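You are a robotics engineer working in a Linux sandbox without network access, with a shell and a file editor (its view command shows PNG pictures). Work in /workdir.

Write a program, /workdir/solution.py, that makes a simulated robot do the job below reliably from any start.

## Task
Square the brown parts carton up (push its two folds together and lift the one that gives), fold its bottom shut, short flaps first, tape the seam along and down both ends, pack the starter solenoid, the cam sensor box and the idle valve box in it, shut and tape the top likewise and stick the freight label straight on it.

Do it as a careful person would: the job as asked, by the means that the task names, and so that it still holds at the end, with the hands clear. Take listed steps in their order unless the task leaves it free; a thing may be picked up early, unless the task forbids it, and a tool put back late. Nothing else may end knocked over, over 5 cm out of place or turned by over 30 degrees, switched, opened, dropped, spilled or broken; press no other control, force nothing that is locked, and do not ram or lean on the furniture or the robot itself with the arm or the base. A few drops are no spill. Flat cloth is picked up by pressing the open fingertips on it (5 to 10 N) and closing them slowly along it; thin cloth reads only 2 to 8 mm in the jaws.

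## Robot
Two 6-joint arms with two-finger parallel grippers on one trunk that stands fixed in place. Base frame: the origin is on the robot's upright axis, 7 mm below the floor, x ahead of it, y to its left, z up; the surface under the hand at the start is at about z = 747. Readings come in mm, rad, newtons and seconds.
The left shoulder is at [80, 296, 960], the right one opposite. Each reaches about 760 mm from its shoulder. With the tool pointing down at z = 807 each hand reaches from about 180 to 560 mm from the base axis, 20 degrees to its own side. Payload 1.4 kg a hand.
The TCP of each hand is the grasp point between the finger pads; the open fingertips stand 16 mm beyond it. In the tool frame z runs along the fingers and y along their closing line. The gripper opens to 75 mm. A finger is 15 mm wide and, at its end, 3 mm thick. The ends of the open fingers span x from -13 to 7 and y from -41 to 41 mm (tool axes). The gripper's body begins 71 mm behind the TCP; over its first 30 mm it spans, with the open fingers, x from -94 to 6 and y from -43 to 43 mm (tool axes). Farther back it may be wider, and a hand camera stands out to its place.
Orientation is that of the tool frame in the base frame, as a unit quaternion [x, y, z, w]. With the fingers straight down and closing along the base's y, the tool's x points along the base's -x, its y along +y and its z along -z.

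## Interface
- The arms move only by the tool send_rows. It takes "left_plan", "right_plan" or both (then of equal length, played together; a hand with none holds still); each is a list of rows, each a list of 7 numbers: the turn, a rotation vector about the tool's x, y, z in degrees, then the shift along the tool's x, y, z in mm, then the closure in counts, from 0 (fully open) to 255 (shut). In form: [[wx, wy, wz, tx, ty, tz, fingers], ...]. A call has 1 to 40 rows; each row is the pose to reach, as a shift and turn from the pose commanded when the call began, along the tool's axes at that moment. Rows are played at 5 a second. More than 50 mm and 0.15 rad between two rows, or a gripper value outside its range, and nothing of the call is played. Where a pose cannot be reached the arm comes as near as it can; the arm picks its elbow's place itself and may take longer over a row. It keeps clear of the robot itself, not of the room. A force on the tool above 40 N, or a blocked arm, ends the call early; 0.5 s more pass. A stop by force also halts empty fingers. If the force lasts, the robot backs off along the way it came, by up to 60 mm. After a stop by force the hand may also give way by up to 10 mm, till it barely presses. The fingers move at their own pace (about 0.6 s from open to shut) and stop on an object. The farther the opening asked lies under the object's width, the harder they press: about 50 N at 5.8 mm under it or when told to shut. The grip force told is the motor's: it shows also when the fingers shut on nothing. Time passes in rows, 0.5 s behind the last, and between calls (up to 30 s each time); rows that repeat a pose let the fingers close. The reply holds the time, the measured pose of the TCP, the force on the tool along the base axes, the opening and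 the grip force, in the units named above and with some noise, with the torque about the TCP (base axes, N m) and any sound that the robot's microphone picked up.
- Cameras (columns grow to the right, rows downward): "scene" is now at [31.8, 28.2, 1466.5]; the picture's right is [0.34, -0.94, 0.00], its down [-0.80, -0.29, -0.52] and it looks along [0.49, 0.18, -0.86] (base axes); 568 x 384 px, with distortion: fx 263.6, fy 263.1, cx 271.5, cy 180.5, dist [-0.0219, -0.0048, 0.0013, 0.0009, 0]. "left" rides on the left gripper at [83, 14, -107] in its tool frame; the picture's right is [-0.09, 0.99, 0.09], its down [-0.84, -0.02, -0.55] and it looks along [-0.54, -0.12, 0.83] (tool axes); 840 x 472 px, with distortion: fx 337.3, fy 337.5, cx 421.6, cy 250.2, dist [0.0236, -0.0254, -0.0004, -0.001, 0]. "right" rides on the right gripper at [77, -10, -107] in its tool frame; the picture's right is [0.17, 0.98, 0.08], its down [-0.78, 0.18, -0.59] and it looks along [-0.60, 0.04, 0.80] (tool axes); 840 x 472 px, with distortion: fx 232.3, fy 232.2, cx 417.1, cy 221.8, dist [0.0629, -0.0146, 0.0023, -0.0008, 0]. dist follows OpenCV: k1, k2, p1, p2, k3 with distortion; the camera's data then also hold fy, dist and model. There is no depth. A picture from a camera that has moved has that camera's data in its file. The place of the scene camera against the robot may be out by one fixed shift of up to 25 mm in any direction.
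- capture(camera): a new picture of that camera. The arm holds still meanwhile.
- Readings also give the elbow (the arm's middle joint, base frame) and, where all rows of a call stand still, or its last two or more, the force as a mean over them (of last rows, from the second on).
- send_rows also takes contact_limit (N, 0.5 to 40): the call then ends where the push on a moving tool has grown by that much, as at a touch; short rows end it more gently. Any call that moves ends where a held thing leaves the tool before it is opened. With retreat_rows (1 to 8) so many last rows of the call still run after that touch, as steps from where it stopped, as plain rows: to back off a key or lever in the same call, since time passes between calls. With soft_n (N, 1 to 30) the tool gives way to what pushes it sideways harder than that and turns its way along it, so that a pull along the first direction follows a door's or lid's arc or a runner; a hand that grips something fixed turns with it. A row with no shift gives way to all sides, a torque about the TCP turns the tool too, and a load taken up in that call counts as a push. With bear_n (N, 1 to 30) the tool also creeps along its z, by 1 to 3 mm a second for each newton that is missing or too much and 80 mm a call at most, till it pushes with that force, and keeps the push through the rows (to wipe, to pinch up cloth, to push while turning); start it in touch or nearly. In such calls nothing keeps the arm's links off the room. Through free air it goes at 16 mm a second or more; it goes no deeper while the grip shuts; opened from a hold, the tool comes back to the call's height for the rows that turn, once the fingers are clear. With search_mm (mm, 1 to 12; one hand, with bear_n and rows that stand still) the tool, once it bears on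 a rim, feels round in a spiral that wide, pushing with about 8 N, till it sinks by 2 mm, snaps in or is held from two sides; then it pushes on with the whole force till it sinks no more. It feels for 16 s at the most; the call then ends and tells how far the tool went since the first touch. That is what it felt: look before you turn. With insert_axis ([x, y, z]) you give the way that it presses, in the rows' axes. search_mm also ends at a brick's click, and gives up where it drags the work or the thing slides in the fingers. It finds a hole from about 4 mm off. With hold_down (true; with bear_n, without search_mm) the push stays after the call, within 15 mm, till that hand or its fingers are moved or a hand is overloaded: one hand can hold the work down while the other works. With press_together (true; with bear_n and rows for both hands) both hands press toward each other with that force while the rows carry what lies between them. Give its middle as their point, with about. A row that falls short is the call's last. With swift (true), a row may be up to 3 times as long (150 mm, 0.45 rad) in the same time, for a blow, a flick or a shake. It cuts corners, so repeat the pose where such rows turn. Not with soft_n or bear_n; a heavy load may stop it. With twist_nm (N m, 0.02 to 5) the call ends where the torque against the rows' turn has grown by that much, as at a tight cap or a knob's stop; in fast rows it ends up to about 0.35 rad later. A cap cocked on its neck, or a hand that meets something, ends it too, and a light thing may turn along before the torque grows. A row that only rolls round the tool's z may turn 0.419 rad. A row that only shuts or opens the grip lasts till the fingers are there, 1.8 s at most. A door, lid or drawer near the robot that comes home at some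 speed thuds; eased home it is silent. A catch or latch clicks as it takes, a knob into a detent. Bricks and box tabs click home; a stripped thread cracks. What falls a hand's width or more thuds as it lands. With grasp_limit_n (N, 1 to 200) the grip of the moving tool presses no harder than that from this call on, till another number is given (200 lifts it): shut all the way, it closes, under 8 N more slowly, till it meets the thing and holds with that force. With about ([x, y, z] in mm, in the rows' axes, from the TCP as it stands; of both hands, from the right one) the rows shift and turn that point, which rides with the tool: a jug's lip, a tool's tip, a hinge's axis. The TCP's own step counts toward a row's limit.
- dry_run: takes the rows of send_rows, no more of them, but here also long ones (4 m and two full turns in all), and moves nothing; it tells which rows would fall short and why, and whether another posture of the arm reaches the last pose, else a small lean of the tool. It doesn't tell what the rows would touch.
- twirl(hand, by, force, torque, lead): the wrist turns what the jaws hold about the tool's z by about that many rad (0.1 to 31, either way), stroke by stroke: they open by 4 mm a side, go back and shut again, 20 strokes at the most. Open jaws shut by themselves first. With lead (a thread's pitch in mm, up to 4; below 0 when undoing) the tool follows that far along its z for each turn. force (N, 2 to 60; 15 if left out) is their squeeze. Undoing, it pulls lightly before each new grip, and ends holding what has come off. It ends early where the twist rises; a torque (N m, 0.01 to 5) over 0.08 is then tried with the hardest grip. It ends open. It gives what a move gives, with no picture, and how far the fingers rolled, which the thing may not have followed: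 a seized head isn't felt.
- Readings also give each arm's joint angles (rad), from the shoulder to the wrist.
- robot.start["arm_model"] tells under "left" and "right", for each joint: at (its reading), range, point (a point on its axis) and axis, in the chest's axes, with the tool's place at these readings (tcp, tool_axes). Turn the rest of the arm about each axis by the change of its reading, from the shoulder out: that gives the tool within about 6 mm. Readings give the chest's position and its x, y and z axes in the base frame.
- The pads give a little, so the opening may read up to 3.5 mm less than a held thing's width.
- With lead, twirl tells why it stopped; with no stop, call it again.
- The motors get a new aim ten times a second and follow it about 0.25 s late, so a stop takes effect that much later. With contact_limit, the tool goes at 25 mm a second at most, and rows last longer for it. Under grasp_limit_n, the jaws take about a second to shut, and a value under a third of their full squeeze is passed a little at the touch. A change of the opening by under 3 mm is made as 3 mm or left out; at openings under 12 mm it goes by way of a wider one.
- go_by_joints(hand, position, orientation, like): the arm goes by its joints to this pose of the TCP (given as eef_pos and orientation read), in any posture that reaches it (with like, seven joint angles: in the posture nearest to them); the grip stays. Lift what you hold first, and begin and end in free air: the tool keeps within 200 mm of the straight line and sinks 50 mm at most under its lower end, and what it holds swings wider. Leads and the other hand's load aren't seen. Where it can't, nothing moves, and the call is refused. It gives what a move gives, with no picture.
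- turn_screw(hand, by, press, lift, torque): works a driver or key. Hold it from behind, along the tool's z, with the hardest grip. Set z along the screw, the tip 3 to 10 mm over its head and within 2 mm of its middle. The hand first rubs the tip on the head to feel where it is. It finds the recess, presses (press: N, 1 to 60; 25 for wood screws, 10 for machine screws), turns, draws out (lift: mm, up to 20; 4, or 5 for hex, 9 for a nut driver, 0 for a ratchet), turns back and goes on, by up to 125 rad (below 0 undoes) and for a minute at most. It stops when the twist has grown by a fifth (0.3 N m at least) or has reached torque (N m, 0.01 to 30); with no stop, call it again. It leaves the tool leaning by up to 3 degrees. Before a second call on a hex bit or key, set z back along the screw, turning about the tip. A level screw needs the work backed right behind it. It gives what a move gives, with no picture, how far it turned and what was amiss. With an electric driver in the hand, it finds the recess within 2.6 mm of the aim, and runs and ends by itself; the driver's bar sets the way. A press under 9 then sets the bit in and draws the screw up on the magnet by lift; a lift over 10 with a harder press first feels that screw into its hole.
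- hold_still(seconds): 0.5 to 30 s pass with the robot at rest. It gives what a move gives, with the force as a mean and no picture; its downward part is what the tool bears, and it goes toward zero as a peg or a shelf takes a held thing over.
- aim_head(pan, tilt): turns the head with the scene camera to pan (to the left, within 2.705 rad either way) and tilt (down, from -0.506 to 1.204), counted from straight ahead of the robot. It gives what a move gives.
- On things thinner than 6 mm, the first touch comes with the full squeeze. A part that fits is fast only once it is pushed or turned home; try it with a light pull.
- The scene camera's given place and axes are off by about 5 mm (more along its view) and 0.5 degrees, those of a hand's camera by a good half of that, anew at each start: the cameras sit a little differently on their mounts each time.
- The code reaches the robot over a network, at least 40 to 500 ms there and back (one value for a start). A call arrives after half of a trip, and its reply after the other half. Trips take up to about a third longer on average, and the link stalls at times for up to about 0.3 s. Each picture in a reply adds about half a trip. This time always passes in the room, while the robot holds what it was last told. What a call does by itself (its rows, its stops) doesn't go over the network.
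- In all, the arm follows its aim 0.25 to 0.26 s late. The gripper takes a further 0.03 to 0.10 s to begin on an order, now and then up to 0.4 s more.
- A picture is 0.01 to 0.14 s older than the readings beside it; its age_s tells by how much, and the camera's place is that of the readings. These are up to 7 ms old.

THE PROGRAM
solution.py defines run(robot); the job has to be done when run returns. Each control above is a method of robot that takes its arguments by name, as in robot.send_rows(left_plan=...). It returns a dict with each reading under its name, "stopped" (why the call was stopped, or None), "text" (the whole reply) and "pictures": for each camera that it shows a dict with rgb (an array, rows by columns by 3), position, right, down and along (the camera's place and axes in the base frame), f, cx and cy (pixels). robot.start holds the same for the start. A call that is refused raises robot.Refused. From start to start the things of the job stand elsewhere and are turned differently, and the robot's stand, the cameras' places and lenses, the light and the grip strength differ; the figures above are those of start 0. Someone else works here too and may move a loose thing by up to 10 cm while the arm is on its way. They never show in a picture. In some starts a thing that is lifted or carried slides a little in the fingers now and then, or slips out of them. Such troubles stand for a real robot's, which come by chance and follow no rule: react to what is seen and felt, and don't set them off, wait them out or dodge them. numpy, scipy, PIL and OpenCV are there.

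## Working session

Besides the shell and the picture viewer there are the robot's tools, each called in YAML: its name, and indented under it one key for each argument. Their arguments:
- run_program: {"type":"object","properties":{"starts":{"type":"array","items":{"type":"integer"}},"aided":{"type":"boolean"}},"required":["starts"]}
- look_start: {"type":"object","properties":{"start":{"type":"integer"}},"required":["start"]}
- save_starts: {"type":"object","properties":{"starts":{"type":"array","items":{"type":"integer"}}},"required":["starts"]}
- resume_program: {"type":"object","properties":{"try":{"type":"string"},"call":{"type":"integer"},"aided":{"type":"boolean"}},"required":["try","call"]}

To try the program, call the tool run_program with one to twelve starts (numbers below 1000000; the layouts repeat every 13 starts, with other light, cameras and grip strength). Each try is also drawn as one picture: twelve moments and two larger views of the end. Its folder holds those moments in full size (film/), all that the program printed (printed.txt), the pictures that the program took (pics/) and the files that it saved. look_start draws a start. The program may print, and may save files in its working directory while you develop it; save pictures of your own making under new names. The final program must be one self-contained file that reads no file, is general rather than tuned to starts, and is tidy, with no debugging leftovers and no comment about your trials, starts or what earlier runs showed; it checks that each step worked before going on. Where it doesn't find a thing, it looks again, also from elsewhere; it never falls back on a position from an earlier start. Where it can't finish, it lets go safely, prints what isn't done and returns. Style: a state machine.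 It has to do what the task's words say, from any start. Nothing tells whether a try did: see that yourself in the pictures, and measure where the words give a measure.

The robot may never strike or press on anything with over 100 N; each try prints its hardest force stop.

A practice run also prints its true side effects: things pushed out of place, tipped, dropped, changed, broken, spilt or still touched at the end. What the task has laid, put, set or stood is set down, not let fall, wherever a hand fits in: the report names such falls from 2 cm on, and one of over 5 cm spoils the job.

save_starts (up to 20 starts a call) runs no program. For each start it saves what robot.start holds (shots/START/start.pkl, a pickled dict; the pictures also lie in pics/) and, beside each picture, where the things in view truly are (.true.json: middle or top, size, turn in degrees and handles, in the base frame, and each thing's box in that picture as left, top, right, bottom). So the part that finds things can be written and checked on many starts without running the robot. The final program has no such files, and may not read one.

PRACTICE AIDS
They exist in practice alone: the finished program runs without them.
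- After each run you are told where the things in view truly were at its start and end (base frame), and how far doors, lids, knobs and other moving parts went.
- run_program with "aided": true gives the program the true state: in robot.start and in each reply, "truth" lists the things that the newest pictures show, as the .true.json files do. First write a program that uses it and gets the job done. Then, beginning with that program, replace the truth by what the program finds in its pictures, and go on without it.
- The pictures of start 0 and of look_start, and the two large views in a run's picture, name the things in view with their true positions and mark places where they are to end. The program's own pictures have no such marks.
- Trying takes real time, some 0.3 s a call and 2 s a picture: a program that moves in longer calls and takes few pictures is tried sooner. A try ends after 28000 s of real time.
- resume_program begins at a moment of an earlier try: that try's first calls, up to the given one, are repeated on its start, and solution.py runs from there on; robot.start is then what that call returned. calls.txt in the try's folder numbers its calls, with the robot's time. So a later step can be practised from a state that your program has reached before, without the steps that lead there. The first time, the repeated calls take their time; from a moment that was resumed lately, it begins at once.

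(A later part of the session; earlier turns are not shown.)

```bash
cd /workdir; cat dev/job.py dev/e10.py dev/e12.py dev/e16.py dev/e28.py
```

```text
TIP = vec(-1, 0, 16)


def behind_tips(width=0.0):
    balls = hand_balls(width)
    return balls[balls[:, 2] < -5]


def fingertip_way(rig, hand, frames, shapes, direction, spread=50.0, keep=None):
    """Tool poses that carry the shut fingertips with `frames` and leave most room, the carton being `shapes` there.

    The arm stays on the outer side of the plane `keep`, given as a point and a normal."""
    R = attitudes(direction, spread)
    ways = np.array(frames)[None] @ tip_at(np.zeros(3), R, TIP)[:, None]
    spare = np.minimum(leeway(rig, hand, ways, ("carton", "arm"), 0.0), 30)
    good = np.flatnonzero(spare > 0)
    if not len(good):
        raise Failed(f"the {hand} hand cannot reach the carton")
    for k, boxes in enumerate(shapes):
        spare[good] = np.minimum(spare[good], 4 * box_gap(moved(ways[good, k], behind_tips()), boxes) + 12)
    if keep is not None:
        balls = arm_balls(rig.arms[hand], rig.arms[hand].joints(ways[good])[0], BODY_BALLS)
        spare[good] = np.minimum(spare[good], 2 * ((balls[..., :3] - keep[0]) @ keep[1] - balls[..., 3]).min((1, 2)))
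    best = np.argmax(spare + 20 * R[:, :, 2] @ unit(direction))
    log('way', hand, round(spare[best]), R[best][:, 2], R[best][:, 0])
    return ways[best]


def relook(rig, carton, tints, **free):
    maps = [card_map(rig, snap(rig, 'c'), tints)]
    guesses = [carton] + [Carton(carton.K, w, carton.bottom, carton.top) for w in (55, 70, 85) if free.get("square")]
    found, share = max((fit_carton(maps, guess, **free) for guess in guesses), key=lambda fit: fit[1])
    found, share = fit_carton(maps, found, **free)
    log('seen', I(found.K[:3, 3]), round(heading(found.K[:3, 0])), 'moved', I((found.K - carton.K)[:3, 3]), round(found.square), I(found.bottom), I(found.top), round(share, 2), angles(rig.robot))
    carton.__dict__.update(found.__dict__)
    rig.room["carton"] = carton.boxes()


def flap_pinches(carton, end, sides=range(4)):
    """Tool poses, in the carton's axes, that pinch a flap by its free edge, and the room that each leaves."""
    angles = carton.bottom if end > 0 else carton.top
    G = np.array([hinge(np.eye(4), side, end, carton.square) @ turn(Y, -angles[side])
                  @ pose([0, s * ((WIDTH, LENGTH)[side % 2] / 2 - 34), FLAP - 14], rot(X, lean) @ frame(-UP, face * X))
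                  for side in sides for s in np.linspace(-1, 1, 7) for lean in range(-60, 61, 10) for face in (1, -1)])
    room = box_gap(moved(np.stack([G, G @ pose(-45 * UP)], 1), hand_balls(40)), carton.boxes(np.eye(4))).min(1)
    return G[room > 3], room[room > 3]


def carry(rig, carton, goals, end, lift=45.0, hands=HANDS):
    """Pinches a flap and sets the carton down at the handiest of the goals."""
    G, room = flap_pinches(carton, end)
    back, up, best = pose(-45 * UP), pose(lift * UP), (0,)
    for hand in hands:
        def spare(K):
            return leeway(rig, hand, np.stack([K @ G @ back, K @ G, up @ K @ G], 1), ("carton", "arm"), 40)

        first = np.minimum(spare(carton.K), 3 * room)
        for goal in goals:
            both = np.minimum(first, spare(goal))
            best = max(best, (both.max(), hand, goal, G[np.argmax(both)]), key=lambda b: b[0])
    if not best[0]:
        raise Failed("no flap of the carton is within reach")
    _, hand, goal, G = best
    arm = rig.arms[hand]
    log('carry', hand, round(best[0]), round(heading(goal[:3, 0])), I(G[:3, 3]), G[:3, 2])
    travel(rig, hand, carton.K @ G @ back, closure(40))
    rig.move(speed=80, **{hand: carton.K @ G})
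    rig.grip(**{hand: SHUT}); state(rig, 'pinched', [hand])
    rig.move(**{hand: up @ carton.K @ G})
    points = np.concatenate(box_edges(carton.boxes(inv(G))))[::4, 0]
    arm.held, rig.room["carton"] = np.column_stack([points, np.full(len(points), 5.0)]), []
    travel(rig, hand, up @ goal @ G)
    rig.move(speed=60, rest=2, **{hand: goal @ G}); rig.look(); state(rig, 'down', [hand])
    rig.grip(**{hand: closure(40)})
    rig.move(**{hand: goal @ G @ back})
    carton.K = goal
    arm.held, rig.room["carton"] = arm.held[:0], carton.boxes()
    return hand


def outline_balls(boxes, radius=4.0):
    points = np.concatenate(box_edges(boxes))[::4, 0]
    return np.column_stack([points, np.full(len(points), radius)])


def pinch_room(rig, hand, K, G, lift=45.0):
    ways = np.stack([K @ G @ pose(-45 * UP), K @ G, pose(lift * UP) @ K @ G], 1)
    return leeway(rig, hand, ways, ("carton", "arm"), 40)


def pushed(K, aside, length):
    """Where the lying carton gets when it is pushed along its own axis, `aside` of its middle."""
    swing = math.degrees(length * aside / 94.0 ** 2)
    return pose(K[:3, 3] - length * rot(UP, swing / 2) @ K[:3, 2], rot(UP, swing) @ K[:3, :3])


def nudge(rig, carton, goals):
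    """Pushes the lying carton by its near edge to where a flap is easier to pinch. False if nothing is to be won."""
    G, room = flap_pinches(carton, 1)
    ends = {h: np.minimum(3 * room, np.max([pinch_room(rig, h, K, G) for K in goals], 0)) for h in HANDS}
    balls = outline_balls(carton.boxes(np.eye(4)))
    things = [box for name, boxes in rig.room.items() if name not in ("carton", "bench") for box in boxes]
    clear = min(box_gap(moved(carton.K, balls), things), 15)

    def worth(aside, length):
        K = pushed(carton.K, aside, length)
        if box_gap(moved(np.array([K, pushed(carton.K, aside, length / 2)]), balls), things).min() < clear:
            return -1e3
        return min(32, max(np.minimum(end[end > 5], pinch_room(rig, h, K, G[end > 5])).max(initial=-50)
                           for h, end in ends.items() if (end > 5).any())) - 0.08 * length

    now = worth(0, 0)
    best, aside, length = max((worth(a, n), a, n) for a in (-85, -55, -25, 0) for n in range(12, 90, 12))
    log('nudge', round(now), round(best), aside, length)
    if now > 18 or best < now + 3:
        return False
    edge = apply(hinge(np.eye(4), 1, 1, carton.square), [-14, 0, FLAP + 5])
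    edge[0] = np.clip(aside, edge[0] - 90, edge[0] + 90)
    Ks = [pushed(carton.K, aside, n) for n in np.linspace(0, length, 5)]
    points = [apply(Ks[0], edge + 18 * UP)] + [apply(K, edge) for K in Ks] + [apply(Ks[-1], edge + 18 * UP)]
    way = fingertip_way(rig, "left", pose(points), [carton.boxes(K) for K in Ks[:1] + Ks + Ks[-1:]], -UP, 36)
    travel(rig, "left", way[0], SHUT, rest=0)
    rig.move(speed=70, left=[*way[1:-1], *way[-2:]])
    carton.K = Ks[-1]
    rig.room["carton"] = carton.boxes()
    travel(rig, "left", PARK)
    return True


def flaps_of(carton, end):
    return carton.bottom if end > 0 else carton.top


def without_flap(carton, end, side):
    angles = [None if s == side else a for s, a in enumerate(flaps_of(carton, end))]
    return carton_boxes(carton.K, *((angles, carton.top) if end > 0 else (carton.bottom, angles)))


def rest_angle(fold):
    return 0.6 * fold - 6


def crease_ways(carton, end, side, angles):
    """Tool poses that pinch a flap, twist the carton square and fold the flap through those angles; their room."""
    half = (WIDTH / 2 - 44, LENGTH / 2 - 19)[side % 2]
    places = np.array([pose([0, s, FLAP - 12], rot(X, lean) @ frame(-UP, face * X)) for face in (1, -1)
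                       for s in np.linspace(-half, half, 7) for lean in range(-90, 91, 10)])
    start = flaps_of(carton, end)[side]
    stages = [(carton.square, start)] + [(89, max(angle, start)) for angle in angles]
    ways = np.array([hinge(carton.K, side, end, w) @ turn(Y, -a) for w, a in stages])[None] @ places[:, None]
    own = box_gap(moved(ways[:, 1:], hand_balls(14)), without_flap(carton, end, side)).min(1)
    return ways, np.minimum(own, box_gap(moved(ways[:, 0], hand_balls(40)), carton.boxes()))


def bend(rig, carton, end, sides, folds=(54, 46)):
    """Pinches one of these flaps, twists the carton square by it, and breaks its crease. Gives the side."""
    best = (0,)
    for fold in folds:
        for side in sides:
            ways, own = crease_ways(carton, end, side, np.linspace(0, fold, 4))
            for hand in HANDS:
                spare = np.minimum(leeway(rig, hand, ways, ("carton", "arm"), 14), 3 * own)
                best = max(best, (spare.max(), hand, side, fold, ways[np.argmax(spare)]), key=lambda b: b[0])
        if best[0] > 12:
            break
    if not best[0]:
        raise Failed("a flap is out of reach")
    _, hand, side, fold, way = best
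    log('bend', hand, side, fold, round(best[0]), way[0][:3, 2])
    back = pose(-45 * UP)
    park(rig, OTHER[hand])
    travel(rig, hand, way[0] @ back, closure(40))
    rig.move(speed=80, **{hand: way[0]})
    rig.grip(**{hand: SHUT}); state(rig, 'pinched', [hand])
    press = (2.8, 5.0)[side % 2]
    rig.move(speed=90, rest=2, **{hand: [pushing(T, -share * press * UP, carton.K[:3, 3])
                                         for T, share in zip(way[1:], (0.35, 0.75, 0.95, 1))]})
    rig.look(hand); state(rig, 'bent', [hand]); snap(rig, 'bent')
    rig.move(speed=120, **{hand: [way[3], blend(way[2], way[3], 0.6)]})
    rig.grip(**{hand: closure(20)})
    rig.move(**{hand: rig.aim(hand) @ back})
    carton.square, flaps_of(carton, end)[side] = 88.0, rest_angle(fold)
    rig.room["carton"] = carton.boxes()
    park(rig, hand)
    return side


def park(rig, *hands):
    for hand in hands or HANDS:
        if np.abs(rig.joints(hand) - PARK).max() > 0.1:
            travel(rig, hand, PARK)


def tuck(rig, carton, end, side, reach=48.0):
    """Pushes a bent short flap down with one open finger; in the empty carton the jaws then over-fold it, so it stays."""
    H, start = hinge(carton.K, side, end, carton.square), flaps_of(carton, end)[side]
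    angles = np.r_[start - 22, np.linspace(start, 135 if end > 0 else 114, 7)]
    tips = np.array([apply(turn(Y, -a), [3, 0, reach]) for a in angles])
    tips = np.vstack([tips[0] + 45 * UP, tips])
    R = np.array([rot(X, lean) @ frame(-UP, face * X) for lean in range(-30, 31, 6) for face in (1, -1)])
    tools = np.concatenate([tip_at(s * Y + 39 * X, R, TIP) for s in range(-50, 51, 10)])
    ways = H @ pose(tips)[None] @ tools[:, None]
    own = box_gap(moved(ways, hand_balls(75)), without_flap(carton, end, side)).min(1)
    spare = {h: np.minimum(leeway(rig, h, ways, ("carton", "arm"), 75), 3 * own) for h in HANDS}
    hand = max(HANDS, key=lambda h: spare[h].max())
    if spare[hand].max() <= 0:
        raise Failed("a short flap is out of reach")
    way = ways[np.argmax(spare[hand])]
    log('tuck', hand, side, round(spare[hand].max()), way[0][:3, 2])
    park(rig, OTHER[hand])
    travel(rig, hand, way[0], OPEN, rest=0)
    keys = [pushing(T, -np.interp(a - start, (0, 30), (0, 5)) * UP, apply(H, tip)) for T, a, tip in zip(way[1:], angles, tips[1:])]
    rig.move(speed=70, rest=2, **{hand: keys}); rig.look(hand); state(rig, 'push', [hand])
    for width in (55, 38, 24) if end > 0 else ():
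        depth = math.sqrt(reach ** 2 - min(width - 7, 34) ** 2)
        T = pose(H[:3, :3] @ (vec(3 - width / 2, 0, -depth) - tips[-1] - 39 * X)) @ way[-1]
        rig.move(speed=60, rest=2, grips={hand: closure(width)}, **{hand: pushing(T, -3 * UP)})
    rig.move(speed=70, grips={hand: closure(50 if end > 0 else 75)}, **{hand: [way[-1], way[-3], pose(70 * UP) @ way[-3]]}); rig.look(hand); state(rig, 'off', [hand])
    flaps_of(carton, end)[side] = rest_angle(157 if end > 0 else 114)
    rig.room["carton"] = carton.boxes()
    park(rig, hand)
TIP=vec(-1,0,16)
def main(robot):
    rig=Rig(Spy(robot))
    rig.swing(left=PARK,right=PARK); rig.robot.aim_head(pan=-0.1,tilt=1.05); m=calibrate(rig); log({h:(len(x),round(max(x),1)) for h,x in m.items()},rig.table)
    p,sh,card,bench=find_flat_carton(snap(rig,'flat'),rig.table); log(p,sh); checkpoint('cal',rig,p=p,card=card,bench=bench)
    C=pose([*p[:2],rig.table],rot(UP,p[2]))@pose([-115,0,0])   # origin at left fold
    u,v=C[:3,0],C[:3,1]; P=lambda a,b,c:apply(C,[a,b,c])
    def tilt(deg): return frame(rot(v,deg)@-UP,-u)   # + : fingers point toward -u
    rig.swing(grips=dict(left=SHUT,right=SHUT),left=tip_at(P(-12,0,100),tilt(-30)),right=tip_at(P(400,0,100),tilt(0)))
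    rig.move(left=pushing(tip_at(P(-12,0,0),tilt(-33)),-1*UP),right=tip_at(P(402,0,-2),tilt(0)),rest=2)
    def fold(th): return P(230+160*math.cos(math.radians(th))+1,0,160*math.sin(math.radians(th))+3)
    def keys(th,F,down=2):
        a=P(-3,0,0); d=unit(fold(th)-a); s=min(9+th*0.15,18)
        return pushing(tip_at(a,tilt(-min(42,max(33,th-70)))),F*u*(d@u)-down*UP,a),pushing(tip_at(fold(th),tilt(-min(25,max(0,th-30)*0.35)),(0,3+s*0.2,16-s)),-F*d,fold(th))
    def go(*K,left=True):
        k=[keys(*x) for x in K]
        rig.move(speed=80,right=[x[1] for x in k],**(dict(left=[x[0] for x in k]) if left else {}))
    go((2,4),(6,6),(6,24),(10,22),(15,18),(22,13),(30,9)); state(rig,30)
    go((45,6),(60,5),(75,4),(90,4),(100,4),(110,4)); state(rig,110)
    rig.move(left=tip_at(P(-90,0,110),tilt(-42)))
    go((125,4),(140,4),left=False); rig.robot.hold_still(seconds=3)
    go(*[(th,0) for th in (140,125,110,95,80,65)],left=False)
    rig.swing(left=PARK,right=PARK); vw=snap(rig,'sq')
    p,sh=fit_outline([(vw,likeness(vw,card,bench))],lambda p:box_edges(carton_boxes(lying(rig.table,*p),square=p[3])),np.r_[p,90],(20,20,5,10)); state(rig,(p,sh),[])
    checkpoint('sq',rig,p=p,card=card,bench=bench)
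    A=lying(rig.table,*p)@turn(X,-90); u=A[:3,0]
    rig.room['carton']=carton_boxes(A@turn(X,90))
    def rep(tag):
        rig.look(); t=rig.robot.truth
        log(tag,*[I(apply(inv(A)@rig.tool(h),TIP)) for h in HANDS],[t[h+' wall']['centre'][2] if h+' wall' in rig.robot.fresh else None for h in HANDS],I(rig.force('left')),I(rig.force('right')),angles(rig.robot))
    for grip,gam,tw in ((SHUT,30,0),):
        def T(h,up=0,out=0):
            n=SIDE[h]*u; R=frame(n*cosd(gam)-UP*sind(gam),np.cross(n,-UP))@rot(UP,-tw*SIDE[h]); return tip_at(A[:3,3]-(117+out)*n+up*UP,R,TIP)
        for h in HANDS: travel(rig,h,T(h,0,15),grip)
        for up,F in ((0,0),(0,4),(-15,4),(15,4),(0,4)):
            rig.move(speed=40,**{h:pushing(T(h,up),F*SIDE[h]*u,apply(T(h,up),TIP)) for h in HANDS},rest=2); rep((up,F))
        rig.move(speed=60,**{h:[T(h),T(h,0,15)] for h in HANDS})
def main(robot):
    rig,m=restore(robot)
    v=rig.look(); d=pickle.loads(base64.b64decode(CK))
    c=Carton(lying(rig.table,394,-124,-95.2,86),86); rig.room['carton']=c.boxes()
    col=lambda p:np.median(chroma(v.sample(p)).reshape(-1,2),0)
    tints=(col(level_grid(340,440,-170,-70,rig.table+164,4)),col(level_grid(300,500,-380,-300,rig.table,4)))
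    relook(rig,c,tints,square=5)
    goals=[pose([440,-110,rig.table+HEIGHT/2+FLAP],rot(UP,y)) for y in (90,105,120,135)]
    for k in range(2):
        if not nudge(rig,c,goals): break
        relook(rig,c,tints,square=5)
    ck('slid',rig,c,tints)
    h=carry(rig,c,goals,1)
    travel(rig,h,PARK); relook(rig,c,tints,square=5); ck('stand',rig,c,tints)
def main(robot):
    rig,c,tints,m=back(robot)
    tuck(rig,c,1,0); relook(rig,c,tints,square=3)
    bend(rig,c,1,[2]); relook(rig,c,tints,square=3)
    tuck(rig,c,1,2); relook(rig,c,tints,square=3); ck('short',rig,c,tints)
def main(robot):
    rig,c,tints,m=back(robot); del rig.room['leaflet']
    h=carry(rig,c,[pose([495,-110,c.K[2,3]],rot(UP,145))],1,lift=25); park(rig); relook(rig,c,tints)
    for s in (3,1):
        bend(rig,c,1,[s],(78,70,62)); relook(rig,c,tints,bottom=(0,5,0,5))
    A=true_gun(rig); del rig.room['red tape gun']; rig.room['gun']=gun_boxes(A)
    B=pose(A[:3,3]+[-30,-20,0],rot(UP,48))
    move_gun(rig,A,B); park(rig); B2=true_gun(rig)
    if heading(B2[:3,0])<0: B2=B
    G,_=gun_way(rig,[B2],1,(8,)); lift_gun(rig,B2,G); rig.move(right=pose(80*UP)@B2@G,rest=3); snap(rig,'held','right')
    S=seam(rig,c,1)
    travel(rig,'right',gun_keys(S,G,FIRST_END)[0][0])
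    travel(rig,'left',flap_hold(S,45,85,0)[0],OPEN,rest=0)
    for z,w,f in ((45,75,2),(25,64,8),(0,50,16)):
        rig.move(speed=60,rest=2,grips=dict(left=closure(w)),left=flap_hold(S,45,z,f)); rig.look('left'); state(rig,z,['left'])
    c.bottom[:]=90; rig.room['carton']=c.boxes()
    def rep(tag):
        snap(rig,'t'); A=inv(S)@rig.tool('right')@inv(G)
        log(rig.robot.n,tag,I(apply(A,ROLLER)),'F',I(rig.force('right')@S[:3,:3]+4.4*UP),'L',I(apply(inv(S)@rig.tool('left'),TIP)),angles(rig.robot))
    rig.move(speed=60,right=gun_keys(S,G,FIRST_END)); rep('first')
    rig.move(speed=60,right=gun_keys(S,G,ALONG_SEAM[:1]),left=flap_hold(S,90,3,10))
    rig.move(speed=100,left=[flap_hold(S,100,15,0),flap_hold(S,130,70,0)]); park(rig,'left')
    rig.move(speed=60,right=gun_keys(S,G,ALONG_SEAM[1:])); rep('along')
    T,sp=steadying(rig,S,G); log('steady',sp,I(apply(inv(S)@T,TIP)),T[:3,2])
    travel(rig,'left',pose(35*UP)@T,SHUT); rig.move(speed=80,left=[T,pushing(T,-16*UP,apply(T,TIP))]); rep('steady')
    ck('steady',rig,c,tints,A=A,B=B2,G=G,S=S,T=T)
    for ks in (LAST_END[:3],LAST_END[3:4],LAST_END[4:5],LAST_END[5:]):
        rig.move(speed=60,rest=2,right=gun_keys(S,G,ks),left=[pushing(T,-16*UP-0.5*k[3]*S[:3,0],apply(T,TIP)) for k in ks]); rep(ks[-1])
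    rig.move(speed=80,right=gun_keys(S,G,[(180,70,55,0,0)])); rep('cut')
    rig.move(left=[T,pose(35*UP)@T]); park(rig,'left')
    travel(rig,'right',pose(50*UP)@B2@G); drop_gun(rig,B2,G); park(rig); relook(rig,c,tints)
    ck('taped',rig,c,tints,A=A,B=B2,G=G,S=S)
```

```bash
cd /workdir; cat dev/gun.py dev/e32.py dev/e41.py dev/clamp.py dev/e33.py dev/e34.py
```

```text
ROLLER, ROLLER_RADIUS = vec(149, -51, 0), 12.5
GUN_WEIGHT, GUN_MIDDLE = 4.4, vec(22, -5, -3)
GUN_BALLS = np.array([[x, -16, 0, 17] for x in range(-135, -20, 22)]
                     + [[43.5 + 30 * cosd(a), 10.5 + 30 * sind(a), 0, 28] for a in range(0, 360, 45)]
                     + [[105, -30, 0, 22], [*ROLLER, ROLLER_RADIUS]], float)


def gun_grasp(along, tilt, face):
    """The tool's pose in the gun's axes; with face 1 the hand's camera is on the roller's side."""
    return pose([along, -16, 0], rot(Y, -tilt) @ frame(-UP, -face * Y))


def gun_at(S, along, up, lean):
    """The gun's pose with its roller at a place in the seam's axes S (x the way of travel) and its handle leaning."""
    R = rot(Y, lean) @ np.column_stack([-UP, -X, Y])
    return S @ pose(vec(along, 0, up) - R @ ROLLER, R)


def gun_boxes(A):
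    return [(A @ pose([-82, -16, 0]), (134, 24, 40)), (A @ pose([43.5, 10.5, -2]), (109, 109, 54)),
            (A @ pose([125, -35, -2]), (74, 58, 54))]


def gun_way(rig, places, face, tilts):
    """The best grasp that takes the gun from the bench at all these places, and the room that it leaves."""
    choices = [(along, tilt) for along in (-32, -45, -58, -71) for tilt in tilts]
    G = np.array([gun_grasp(along, tilt, face) for along, tilt in choices])
    ways = np.stack([pose(lift * UP) @ A @ G for A in places for lift in (10, 60)], 1)
    own = box_gap(moved(G, hand_balls(45)), gun_boxes(np.eye(4))[1:])
    spare = np.minimum(leeway(rig, "right", ways, ("gun", "arm"), 50), np.minimum(2.5 * own, 22))
    best = np.argmax(spare + [0.05 * along - 0.05 * abs(tilt) for along, tilt in choices]); log('gun way', choices[best], spare[best])
    return G[best], spare[best]


def lift_gun(rig, A, G):
    travel(rig, "right", pose(60 * UP) @ A @ G, closure(55), rest=0)
    rig.move(speed=80, rest=2, right=A @ G)
    rig.grip(right=SHUT); state(rig, 'gripped', ['right'])
    rig.arms["right"].take(moved(inv(G), GUN_BALLS), GUN_WEIGHT, apply(inv(G), GUN_MIDDLE))
    rig.room["gun"] = []


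def drop_gun(rig, B, G):
    rig.move(speed=80, rest=2, right=B @ G)
    rig.grip(right=closure(55))
    rig.move(right=pose(60 * UP) @ B @ G)
    rig.arms["right"].take()
    rig.room["gun"] = gun_boxes(B)


def move_gun(rig, A, B):
    """Moves the gun on the bench from A to B."""
    G, _ = gun_way(rig, [A, B], -1, range(-30, 46, 15))
    lift_gun(rig, A, G)
    rig.move(right=[pose(15 * UP) @ T @ G for T in (A, B)])
    drop_gun(rig, B, G)


def seam(rig, carton, end):
    """Axes on the middle of the shut face, x along the seam toward the left."""
    along = carton.K[:3, 0] * np.sign(carton.K[1, 0])
    return pose(carton.K[:3, 3] + (HEIGHT / 2 + 2) * UP, rot(UP, heading(along)))


END, OVER = LENGTH / 2 + 2 + ROLLER_RADIUS, ROLLER_RADIUS
WALL_PUSH, SEAM_PUSH = 5.0, 8.5
# Places that a stroke passes: the roller along and over the seam, and the handle's lean.
FIRST_HALF = ((-165, -48, 12), (-END, -48, 12), (-END, 30, 20), (-108, OVER, 35), (-45, OVER, 35))
SECOND_HALF = ((85, OVER, 45), (END, 26, 54), (END, -10, 54), (END, -60, 54), (160, -50, 50), (175, 60, 45))


def flap_hold(S, along, up, tilt=52.0):
    """The left hand astride the seam, its fingers' sloped edges on both long flaps."""
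    return S @ tip_at(vec(along, 0, up), rot(Y, tilt) @ frame(-UP, -Y), TIP)


def steadying(rig, S, G):
    """Where the left fingertips best hold the carton down while the last end is taped, and the room that leaves."""
    left, right = rig.arms["left"], rig.arms["right"]
    stroke = np.array([gun_at(S, *place) @ G for place in SECOND_HALF])
    swept = arm_balls(right, right.joints(stroke)[0], np.vstack([hand_balls(22), moved(inv(G), GUN_BALLS)]))
    R = attitudes(-UP, 62, 15, 30)
    tools = np.concatenate([tip_at(apply(S, [a, b, 0]), R, TIP) for a in (-50, -20, 10) for b in (-62, -50)])
    q, margin = left.joints(tools)
    spare = np.minimum(100 * margin, 4 * (moved(tools, behind_tips()) @ vec(0, 0, 1, -1) - S[2, 3]).min(1) + 12)
    good = spare > 0
    spare[good] = np.minimum(spare[good], ball_gap(arm_balls(left, q[good], hand_balls(0)), swept.reshape(-1, 4)))
    best = np.argmax(np.minimum(spare, 22) - 0.2 * np.linalg.norm(moved(tools, np.r_[TIP, 0][None])[:, 0, :3] - S[:3, 3], axis=1))
    return tools[best], spare[best]


def stroke_room(rig, S, G):
    """The least room that the arms have while they tape the seam S with the gun gripped at G."""
    left, right = rig.arms["left"], rig.arms["right"]
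    things = [box for name, boxes in rig.room.items() if name not in ("carton", "gun") for box in boxes]
    q, margin = right.joints(np.array([gun_at(S, *place) @ G for place in FIRST_HALF + SECOND_HALF]))
    swept = arm_balls(right, q, np.vstack([hand_balls(22), moved(inv(G), GUN_BALLS)]))
    holds = np.array([flap_hold(S, *place) for place in ((45, 3, 34), (45, 0), (100, 3), (155, 70), (45, 85))])
    holding = arm_balls(left, left.joints(holds)[0], hand_balls(50))
    parts = (100 * margin.min(), box_gap(swept, things).min(), leeway(rig, "left", holds[None], ("carton", "gun", "arm"), 50)[0],
             ball_gap(holding[[0, 0, 1, 1, 2]], swept[:5]).min() - 15)
    return parts


class Stroke:
    """One strip of tape: up the far end, along the seam S and down the near end, the gun gripped at G."""

    def __init__(self, rig, S, G):
        self.rig, self.S, self.G = rig, S, G
        self.hold = None
        self.broken = False

    def roller(self):
        return apply(inv(self.S) @ self.rig.tool("right") @ inv(self.G), ROLLER)

    def key(self, along, up, lean, ahead=0.0, down=0.0):
        A = gun_at(self.S, along, up, lean)
        return pushing(A @ self.G, ahead * self.S[:3, 0] - down * UP, apply(A, ROLLER))

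    def press(self, T, down, ahead=0.0):
        return pushing(T, ahead * self.S[:3, 0] - down * UP, apply(T, TIP))

    def go(self, *keys):
        """Moves the roller while the left hand, if it holds the carton, pushes back. True if tape was heard to run."""
        ways = {"right": [self.key(*key) for key in keys]}
        if self.hold is not None:
            ways["left"] = [self.press(self.hold, 17, -0.9 * (*key, 0)[3]) for key in keys]
        if self.rig.move(speed=70, rest=2, **ways):
            raise Failed("the tape gun's stroke was stopped")
        self.broken |= "snap" in self.rig.heard; log(self.rig.robot.n, I(keys[-1]), I(self.roller()), I(apply(inv(self.S) @ self.rig.tool('left'), TIP)), self.rig.heard)
        return "rip" in self.rig.heard

    def settle(self, along, up, lean):
        """Brings the roller to a place in free air against the joints' friction; gives the place to ask for."""
        asked = vec(along, 0, up)
        for _ in range(3):
            miss = (vec(along, 0, up) - self.roller()) * [1, 0, 1]
            if np.abs(miss).max() < 2.5:
                break
            asked += np.clip(miss, -8, 8)
            self.go((asked[0], asked[2], lean))
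        return asked[0], asked[2]

    def shut_flaps(self):
        rig = self.rig
        travel(rig, "right", self.key(*FIRST_HALF[0])[0], rest=0)
        travel(rig, "left", flap_hold(self.S, 45, 85), OPEN, rest=0)
        for up, width, force in ((45, 75, 2), (25, 64, 8), (0, 50, 15)):
            self.hold = flap_hold(self.S, 45, up)
            rig.move(speed=70, grips={"left": closure(width)}, left=self.press(self.hold, force))

    def up_the_far_end(self):
        self.hold = flap_hold(self.S, 45, 3, 34)
        self.go(FIRST_HALF[0])
        if not self.go((-END, -48, 12), (-END, -48, 12, WALL_PUSH)):
            raise Failed("the tape does not stick to the far end")
        self.go((-END, -25, 12, WALL_PUSH))
        for up in (0, 8):
            if self.go((-END, up, 12, WALL_PUSH)):
                break
        wall = self.roller()[0] - 2
        self.S = self.S @ pose((wall + END) * X)
        self.go((-END - 5, up, 12))
        self.hold = flap_hold(self.S, 45, 0)
        self.go((-END - 5, 32, 22), (-109, 30, 35))

    def along_the_seam(self):
        rig = self.rig
        for edge in (-108, -104, -100):
            along, _ = self.settle(edge, 26, 35)
            if self.go((along, OVER + 4, 35), (along, OVER, 35, 0, 5.5)) and self.roller()[2] > 5:
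                break
            self.go((-END - 8, 0, 30), (-END - 5, 32, 30), (edge + 4, 30, 35))
        else:
            raise Failed("the roller finds no hold on the seam")
        self.go((along + 6, OVER, 35, 0.5, SEAM_PUSH), (-75, OVER, 35, 1, SEAM_PUSH))
        self.hold = None
        rig.move(speed=80, right=self.key(-45, OVER, 35, 1, SEAM_PUSH),
                 left=[self.press(flap_hold(self.S, *place), force) for *place, force in ((100, 3, 10), (130, 12, 0), (155, 70, 0))])
        park(rig, "left")
        self.go((85, OVER, 45, 1, SEAM_PUSH))

    def down_the_near_end(self):
        rig = self.rig
        T, _ = steadying(rig, self.S, self.G)
        travel(rig, "left", pose(35 * UP) @ T, SHUT)
        rig.move(speed=100, left=[T, self.press(T, 15)])
        self.hold = T
        asked = 85
        for edge in (106, 110):
            asked += edge - self.roller()[0]
            if self.go((asked, OVER, 50, 1, 6.5)) and self.roller()[0] > 102:
                break
        self.go((108, OVER + 4, 50), (110, 28, 52), (END + 9, 26, 54), (END + 7, -6, 54))
        for edge in (-7, -12, -17):
            _, up = self.settle(END + 6, edge, 54)
            if self.go((END, up, 54), (END, up, 54, -WALL_PUSH)) and self.roller()[2] < 0:
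                break
            self.go((END + 8, up, 54))
        self.go((END, -58, 54, -WALL_PUSH))
        broken = self.broken
        self.go((END, -58, 54), *SECOND_HALF[-2:])
        self.broken, self.hold = broken, None
        rig.move(left=[T, pose(35 * UP) @ T])
        park(rig, "left")
def main(robot):
    rig,c,tints,m=back(robot); S,G,B2,A=m['S'],m['G'],m['B'],m['A']; rig.robot.n=205
    G0=G; st=Stroke(rig,S,G); st.hold=flap_hold(S,45,0)
    setarm(rig,'right',st.key(-165,-55,15)); setarm(rig,'left',st.press(st.hold,16),closure(50))
    if hasattr(robot,'T'): robot.T={h:a.command for h,a in rig.arms.items()}
    st.G=G=pose(7*X)@G
    st.up_the_far_end(); st.along_the_seam(); st.down_the_near_end(); log('broken',st.broken)
    travel(rig,'right',pose(50*UP)@B2@G0); drop_gun(rig,B2,G0)
    travel(rig,'right',viewpose(rig,'right',apply(S,[-135,0,-20]),300,S[:3,:3]@vec(.6,-.4,-.7)),OPEN,rest=3); snap(rig,'w','right')
    park(rig); relook(rig,c,tints)
    ck('taped',rig,c,tints,A=A,B=B2,G=G,S=S)
def main(robot):
    rig,c,tints,m=back(robot); keep={k:m[k] for k in 'ABG'}; G=m['G']; B=m['B']; G0=gun_grasp(-32,8,1)
    for s in (1,3):
        push_down(rig,c,-1,s); relook(rig,c,tints,top=(0,5,0,5))
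    S=seam(rig,c,-1); B=true_gun(rig)
    lift_gun(rig,B,G0); rig.move(right=pose(80*UP)@B@G0,rest=3); ck('topgun',rig,c,tints,**{**keep,'B':B})
    st=Stroke(rig,S,G); st.shut_flaps(); c.top[:]=90; rig.room['carton']=c.boxes(); snap(rig,'s'); state(rig,'shut')
    st.up_the_far_end(); snap(rig,'s'); st.along_the_seam(); snap(rig,'s'); st.down_the_near_end(); log('broken',st.broken)
    travel(rig,'right',pose(50*UP)@B@G0); drop_gun(rig,B,G0)
    travel(rig,'right',viewpose(rig,'right',apply(S,[-135,0,-20]),300,S[:3,:3]@vec(.6,-.4,-.7)),OPEN,rest=3); snap(rig,'w','right')
    park(rig); relook(rig,c,tints)
    ck('toptaped',rig,c,tints,**{**keep,'B':B})
def clamp_way(rig, hand, Ks, rolls, point):
    """Tool poses that keep the fingertips at a point of a long wall while the carton rolls through the poses Ks.

    The fingers stay nearly level, as they hold best so, and may slant anew at each step: dynamic programming finds
    the series that leaves the arm most room. Gives that room, too."""
    out = SIDE[hand] * np.sign(Ks[0][1, 1]) * Y
    faces = np.array([pose(apply(K, point + (WIDTH / 2 + CARD + 2) * out), rot(UP, heading(K[:3, :3] @ out))) for K in Ks])
    faces = np.concatenate([faces[:1] @ pose(18 * X), faces, faces[-1:] @ pose(18 * X)])
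    rolls = SIDE[hand] * np.r_[rolls[0], rolls, rolls[-1]]
    R = attitudes(-X, 33, 8, 15).reshape(-1, 24, 3, 3)
    R = R[np.abs(R[:, 0, 2, 2]) < 0.22]
    change = np.linalg.norm(R[:, None, 0, :, 2] - R[:, 0, :, 2], axis=2)
    change = np.where(change > 0.2, 1e9, 0.1 * change ** 2)
    R = np.swapaxes(R, 0, 1)[:, None] @ rot(UP, -rolls)[:, None]
    tools = faces[:, None] @ tip_at(np.zeros(3), R, TIP)
    spare = leeway(rig, hand, tools.reshape(-1, 1, 4, 4), ("carton", "arm"), 0.0).reshape(tools.shape[:3])
    cost = np.exp(-np.clip(spare, -30, 25) / 5) + 0.01 * R[..., 0, 2]
    total, before = cost[:, 0], []
    for k in range(1, len(rolls)):
        steps = total[:, None] + change
        before.append(steps.argmin(2))
        total = steps.min(2) + cost[:, k]
    start, last = np.unravel_index(total.argmin(), total.shape)
    path = [last]
    for came_from in before[::-1]:
        path.insert(0, came_from[start, path[0]])
    steps = np.arange(len(rolls))
    return tools[start, steps, path], spare[start, steps, path].min()


def roll_plan(rig, carton, angle, x, y, yaw):
    """How the carton is raised, rolled about its cross axis and set down at x, y: its poses, the hands', their room."""
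    corners = np.concatenate([apply(T, CORNERS * size) for T, size in carton.boxes(np.eye(4))])
    axis, Ks = carton.K[:3, 1] * np.sign(carton.K[1, 1]), []
    point = vec(0, 0, -30) - 8 * np.sign(angle) * np.cross(axis, UP) @ carton.K[:3, :3]
    shares = np.r_[0, np.linspace(0, 1, 1 + abs(angle) // 18), 1]
    for k, share in enumerate(shares):
        R = rot(UP, share * (yaw + 90 - heading(axis))) @ rot(axis, share * angle) @ carton.K[:3, :3]
        place = carton.K[:2, 3] + share * (vec(x, y) - carton.K[:2, 3])
        Ks.append(pose([*place, rig.table + 14 * (0 < k < len(shares) - 1) - (corners @ R[2]).min()], R))
    found = {h: clamp_way(rig, h, Ks, 0.9 * angle * shares, point) for h in HANDS}
    return Ks, {h: way for h, (way, _) in found.items()}, min(room for _, room in found.values())


def roll_over(rig, carton, Ks, ways, force=6.0):
    """Takes the carton between the fingertips and leads it through the poses Ks."""
    for hand in HANDS:
        travel(rig, hand, ways[hand][0], SHUT, rest=0)
    keys = {h: [pushing(T, -force * SIDE[h] * np.sign(K[1, 1]) * K[:3, 1] + 1.3 * (0 < k < len(Ks) - 1) * UP, apply(T, TIP))
                for k, (T, K) in enumerate(zip(ways[h][1:], Ks))] for h in HANDS}

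    def rep(tag):
        snap(rig, 'cl')
        log(tag, *[I(apply(rig.tool(h), TIP) - apply(rig.aim(h), TIP)) + I(rig.force(h)) for h in HANDS], I(Ks[tag - 1][:3, 3]), I(rig.robot.truth['carton']['centre']))
    rig.move(speed=70, **{h: [ways[h][1], keys[h][0]] for h in HANDS})
    for a in range(1, len(Ks), 2):
        rig.move(speed=110, **{h: keys[h][a:a + 2] for h in HANDS}); rep(min(a + 2, len(Ks)))
    rig.move(speed=50, **{h: list(ways[h][-2:]) for h in HANDS})
    carton.K = Ks[-1]
    rig.room["carton"] = carton.boxes()
    park(rig)


def upright(rig, x, y, yaw):
    return pose([x, y, rig.table + HEIGHT / 2 + 2], rot(UP, yaw) @ rot(X, 180))


def drag(rig, carton, goal, down=7.0):
    """Slides the shut carton over the bench by the open fingertips on its top."""
    R = np.array([rot(UP, roll) @ rot(Y, tilt) @ frame(-UP, Y) for roll in range(0, 360, 15) for tilt in range(-30, 31, 10)])
    tools = tip_at((HEIGHT / 2 + 2) * UP, R, TIP)
    level = [pose(K[:3, 3], rot(UP, heading(K[:3, 0]))) for K in (carton.K, goal)]
    frames = np.array([blend(*level, s) for s in np.linspace(0, 1, 5)])
    ways = frames[None] @ tools[:, None]
    spare = {h: np.minimum(leeway(rig, h, ways, ("carton", "arm"), 75), 30) - 20 * R[:, 2, 2] - 20 for h in HANDS}
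    hand = max(HANDS, key=lambda h: spare[h].max())
    if spare[hand].max() <= 0:
        raise Failed("the carton's top is out of reach")
    way, up = ways[np.argmax(spare[hand])], pose(35 * UP); log('drag', hand, spare[hand].max(), way[0][:3, 2])
    ahead = 0.25 * (down + 1.5) * unit(goal[:3, 3] - carton.K[:3, 3])
    travel(rig, hand, up @ way[0], OPEN, rest=0)
    rig.move(speed=80, rest=2, **{hand: [way[0], pushing(way[0], -down * UP)]
                                  + [pushing(T, ahead - down * UP) for T in way[1:]]}); state(rig, 'dragged', [hand])
    rig.move(speed=80, **{hand: [way[-1], up @ way[-1]]})
    carton.K = goal
    rig.room["carton"] = carton.boxes()
    park(rig, hand)
def main(robot):
    rig,c,tints,m=back(robot); c.square=90.
    drag(rig,c,pose([390,-160,c.K[2,3]],rot(UP,180))); relook(rig,c,tints); ck('dragged',rig,c,tints,**{k:m[k] for k in 'ABG'})
    turn_over(rig,c,[upright(rig,355,-112,0)]); relook(rig,c,tints); ck('up',rig,c,tints,**{k:m[k] for k in 'ABG'})
def main(robot):
    rig,c,tints,m=back(robot)
    Ks,ways,r=max((roll_plan(rig,c,a,355,-112,0) for a in (180,-180)),key=lambda p:p[2]); log('roll',r)
    roll_over(rig,c,Ks,ways); relook(rig,c,tints); ck('up',rig,c,tints,**{k:m[k] for k in 'ABG'})
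```

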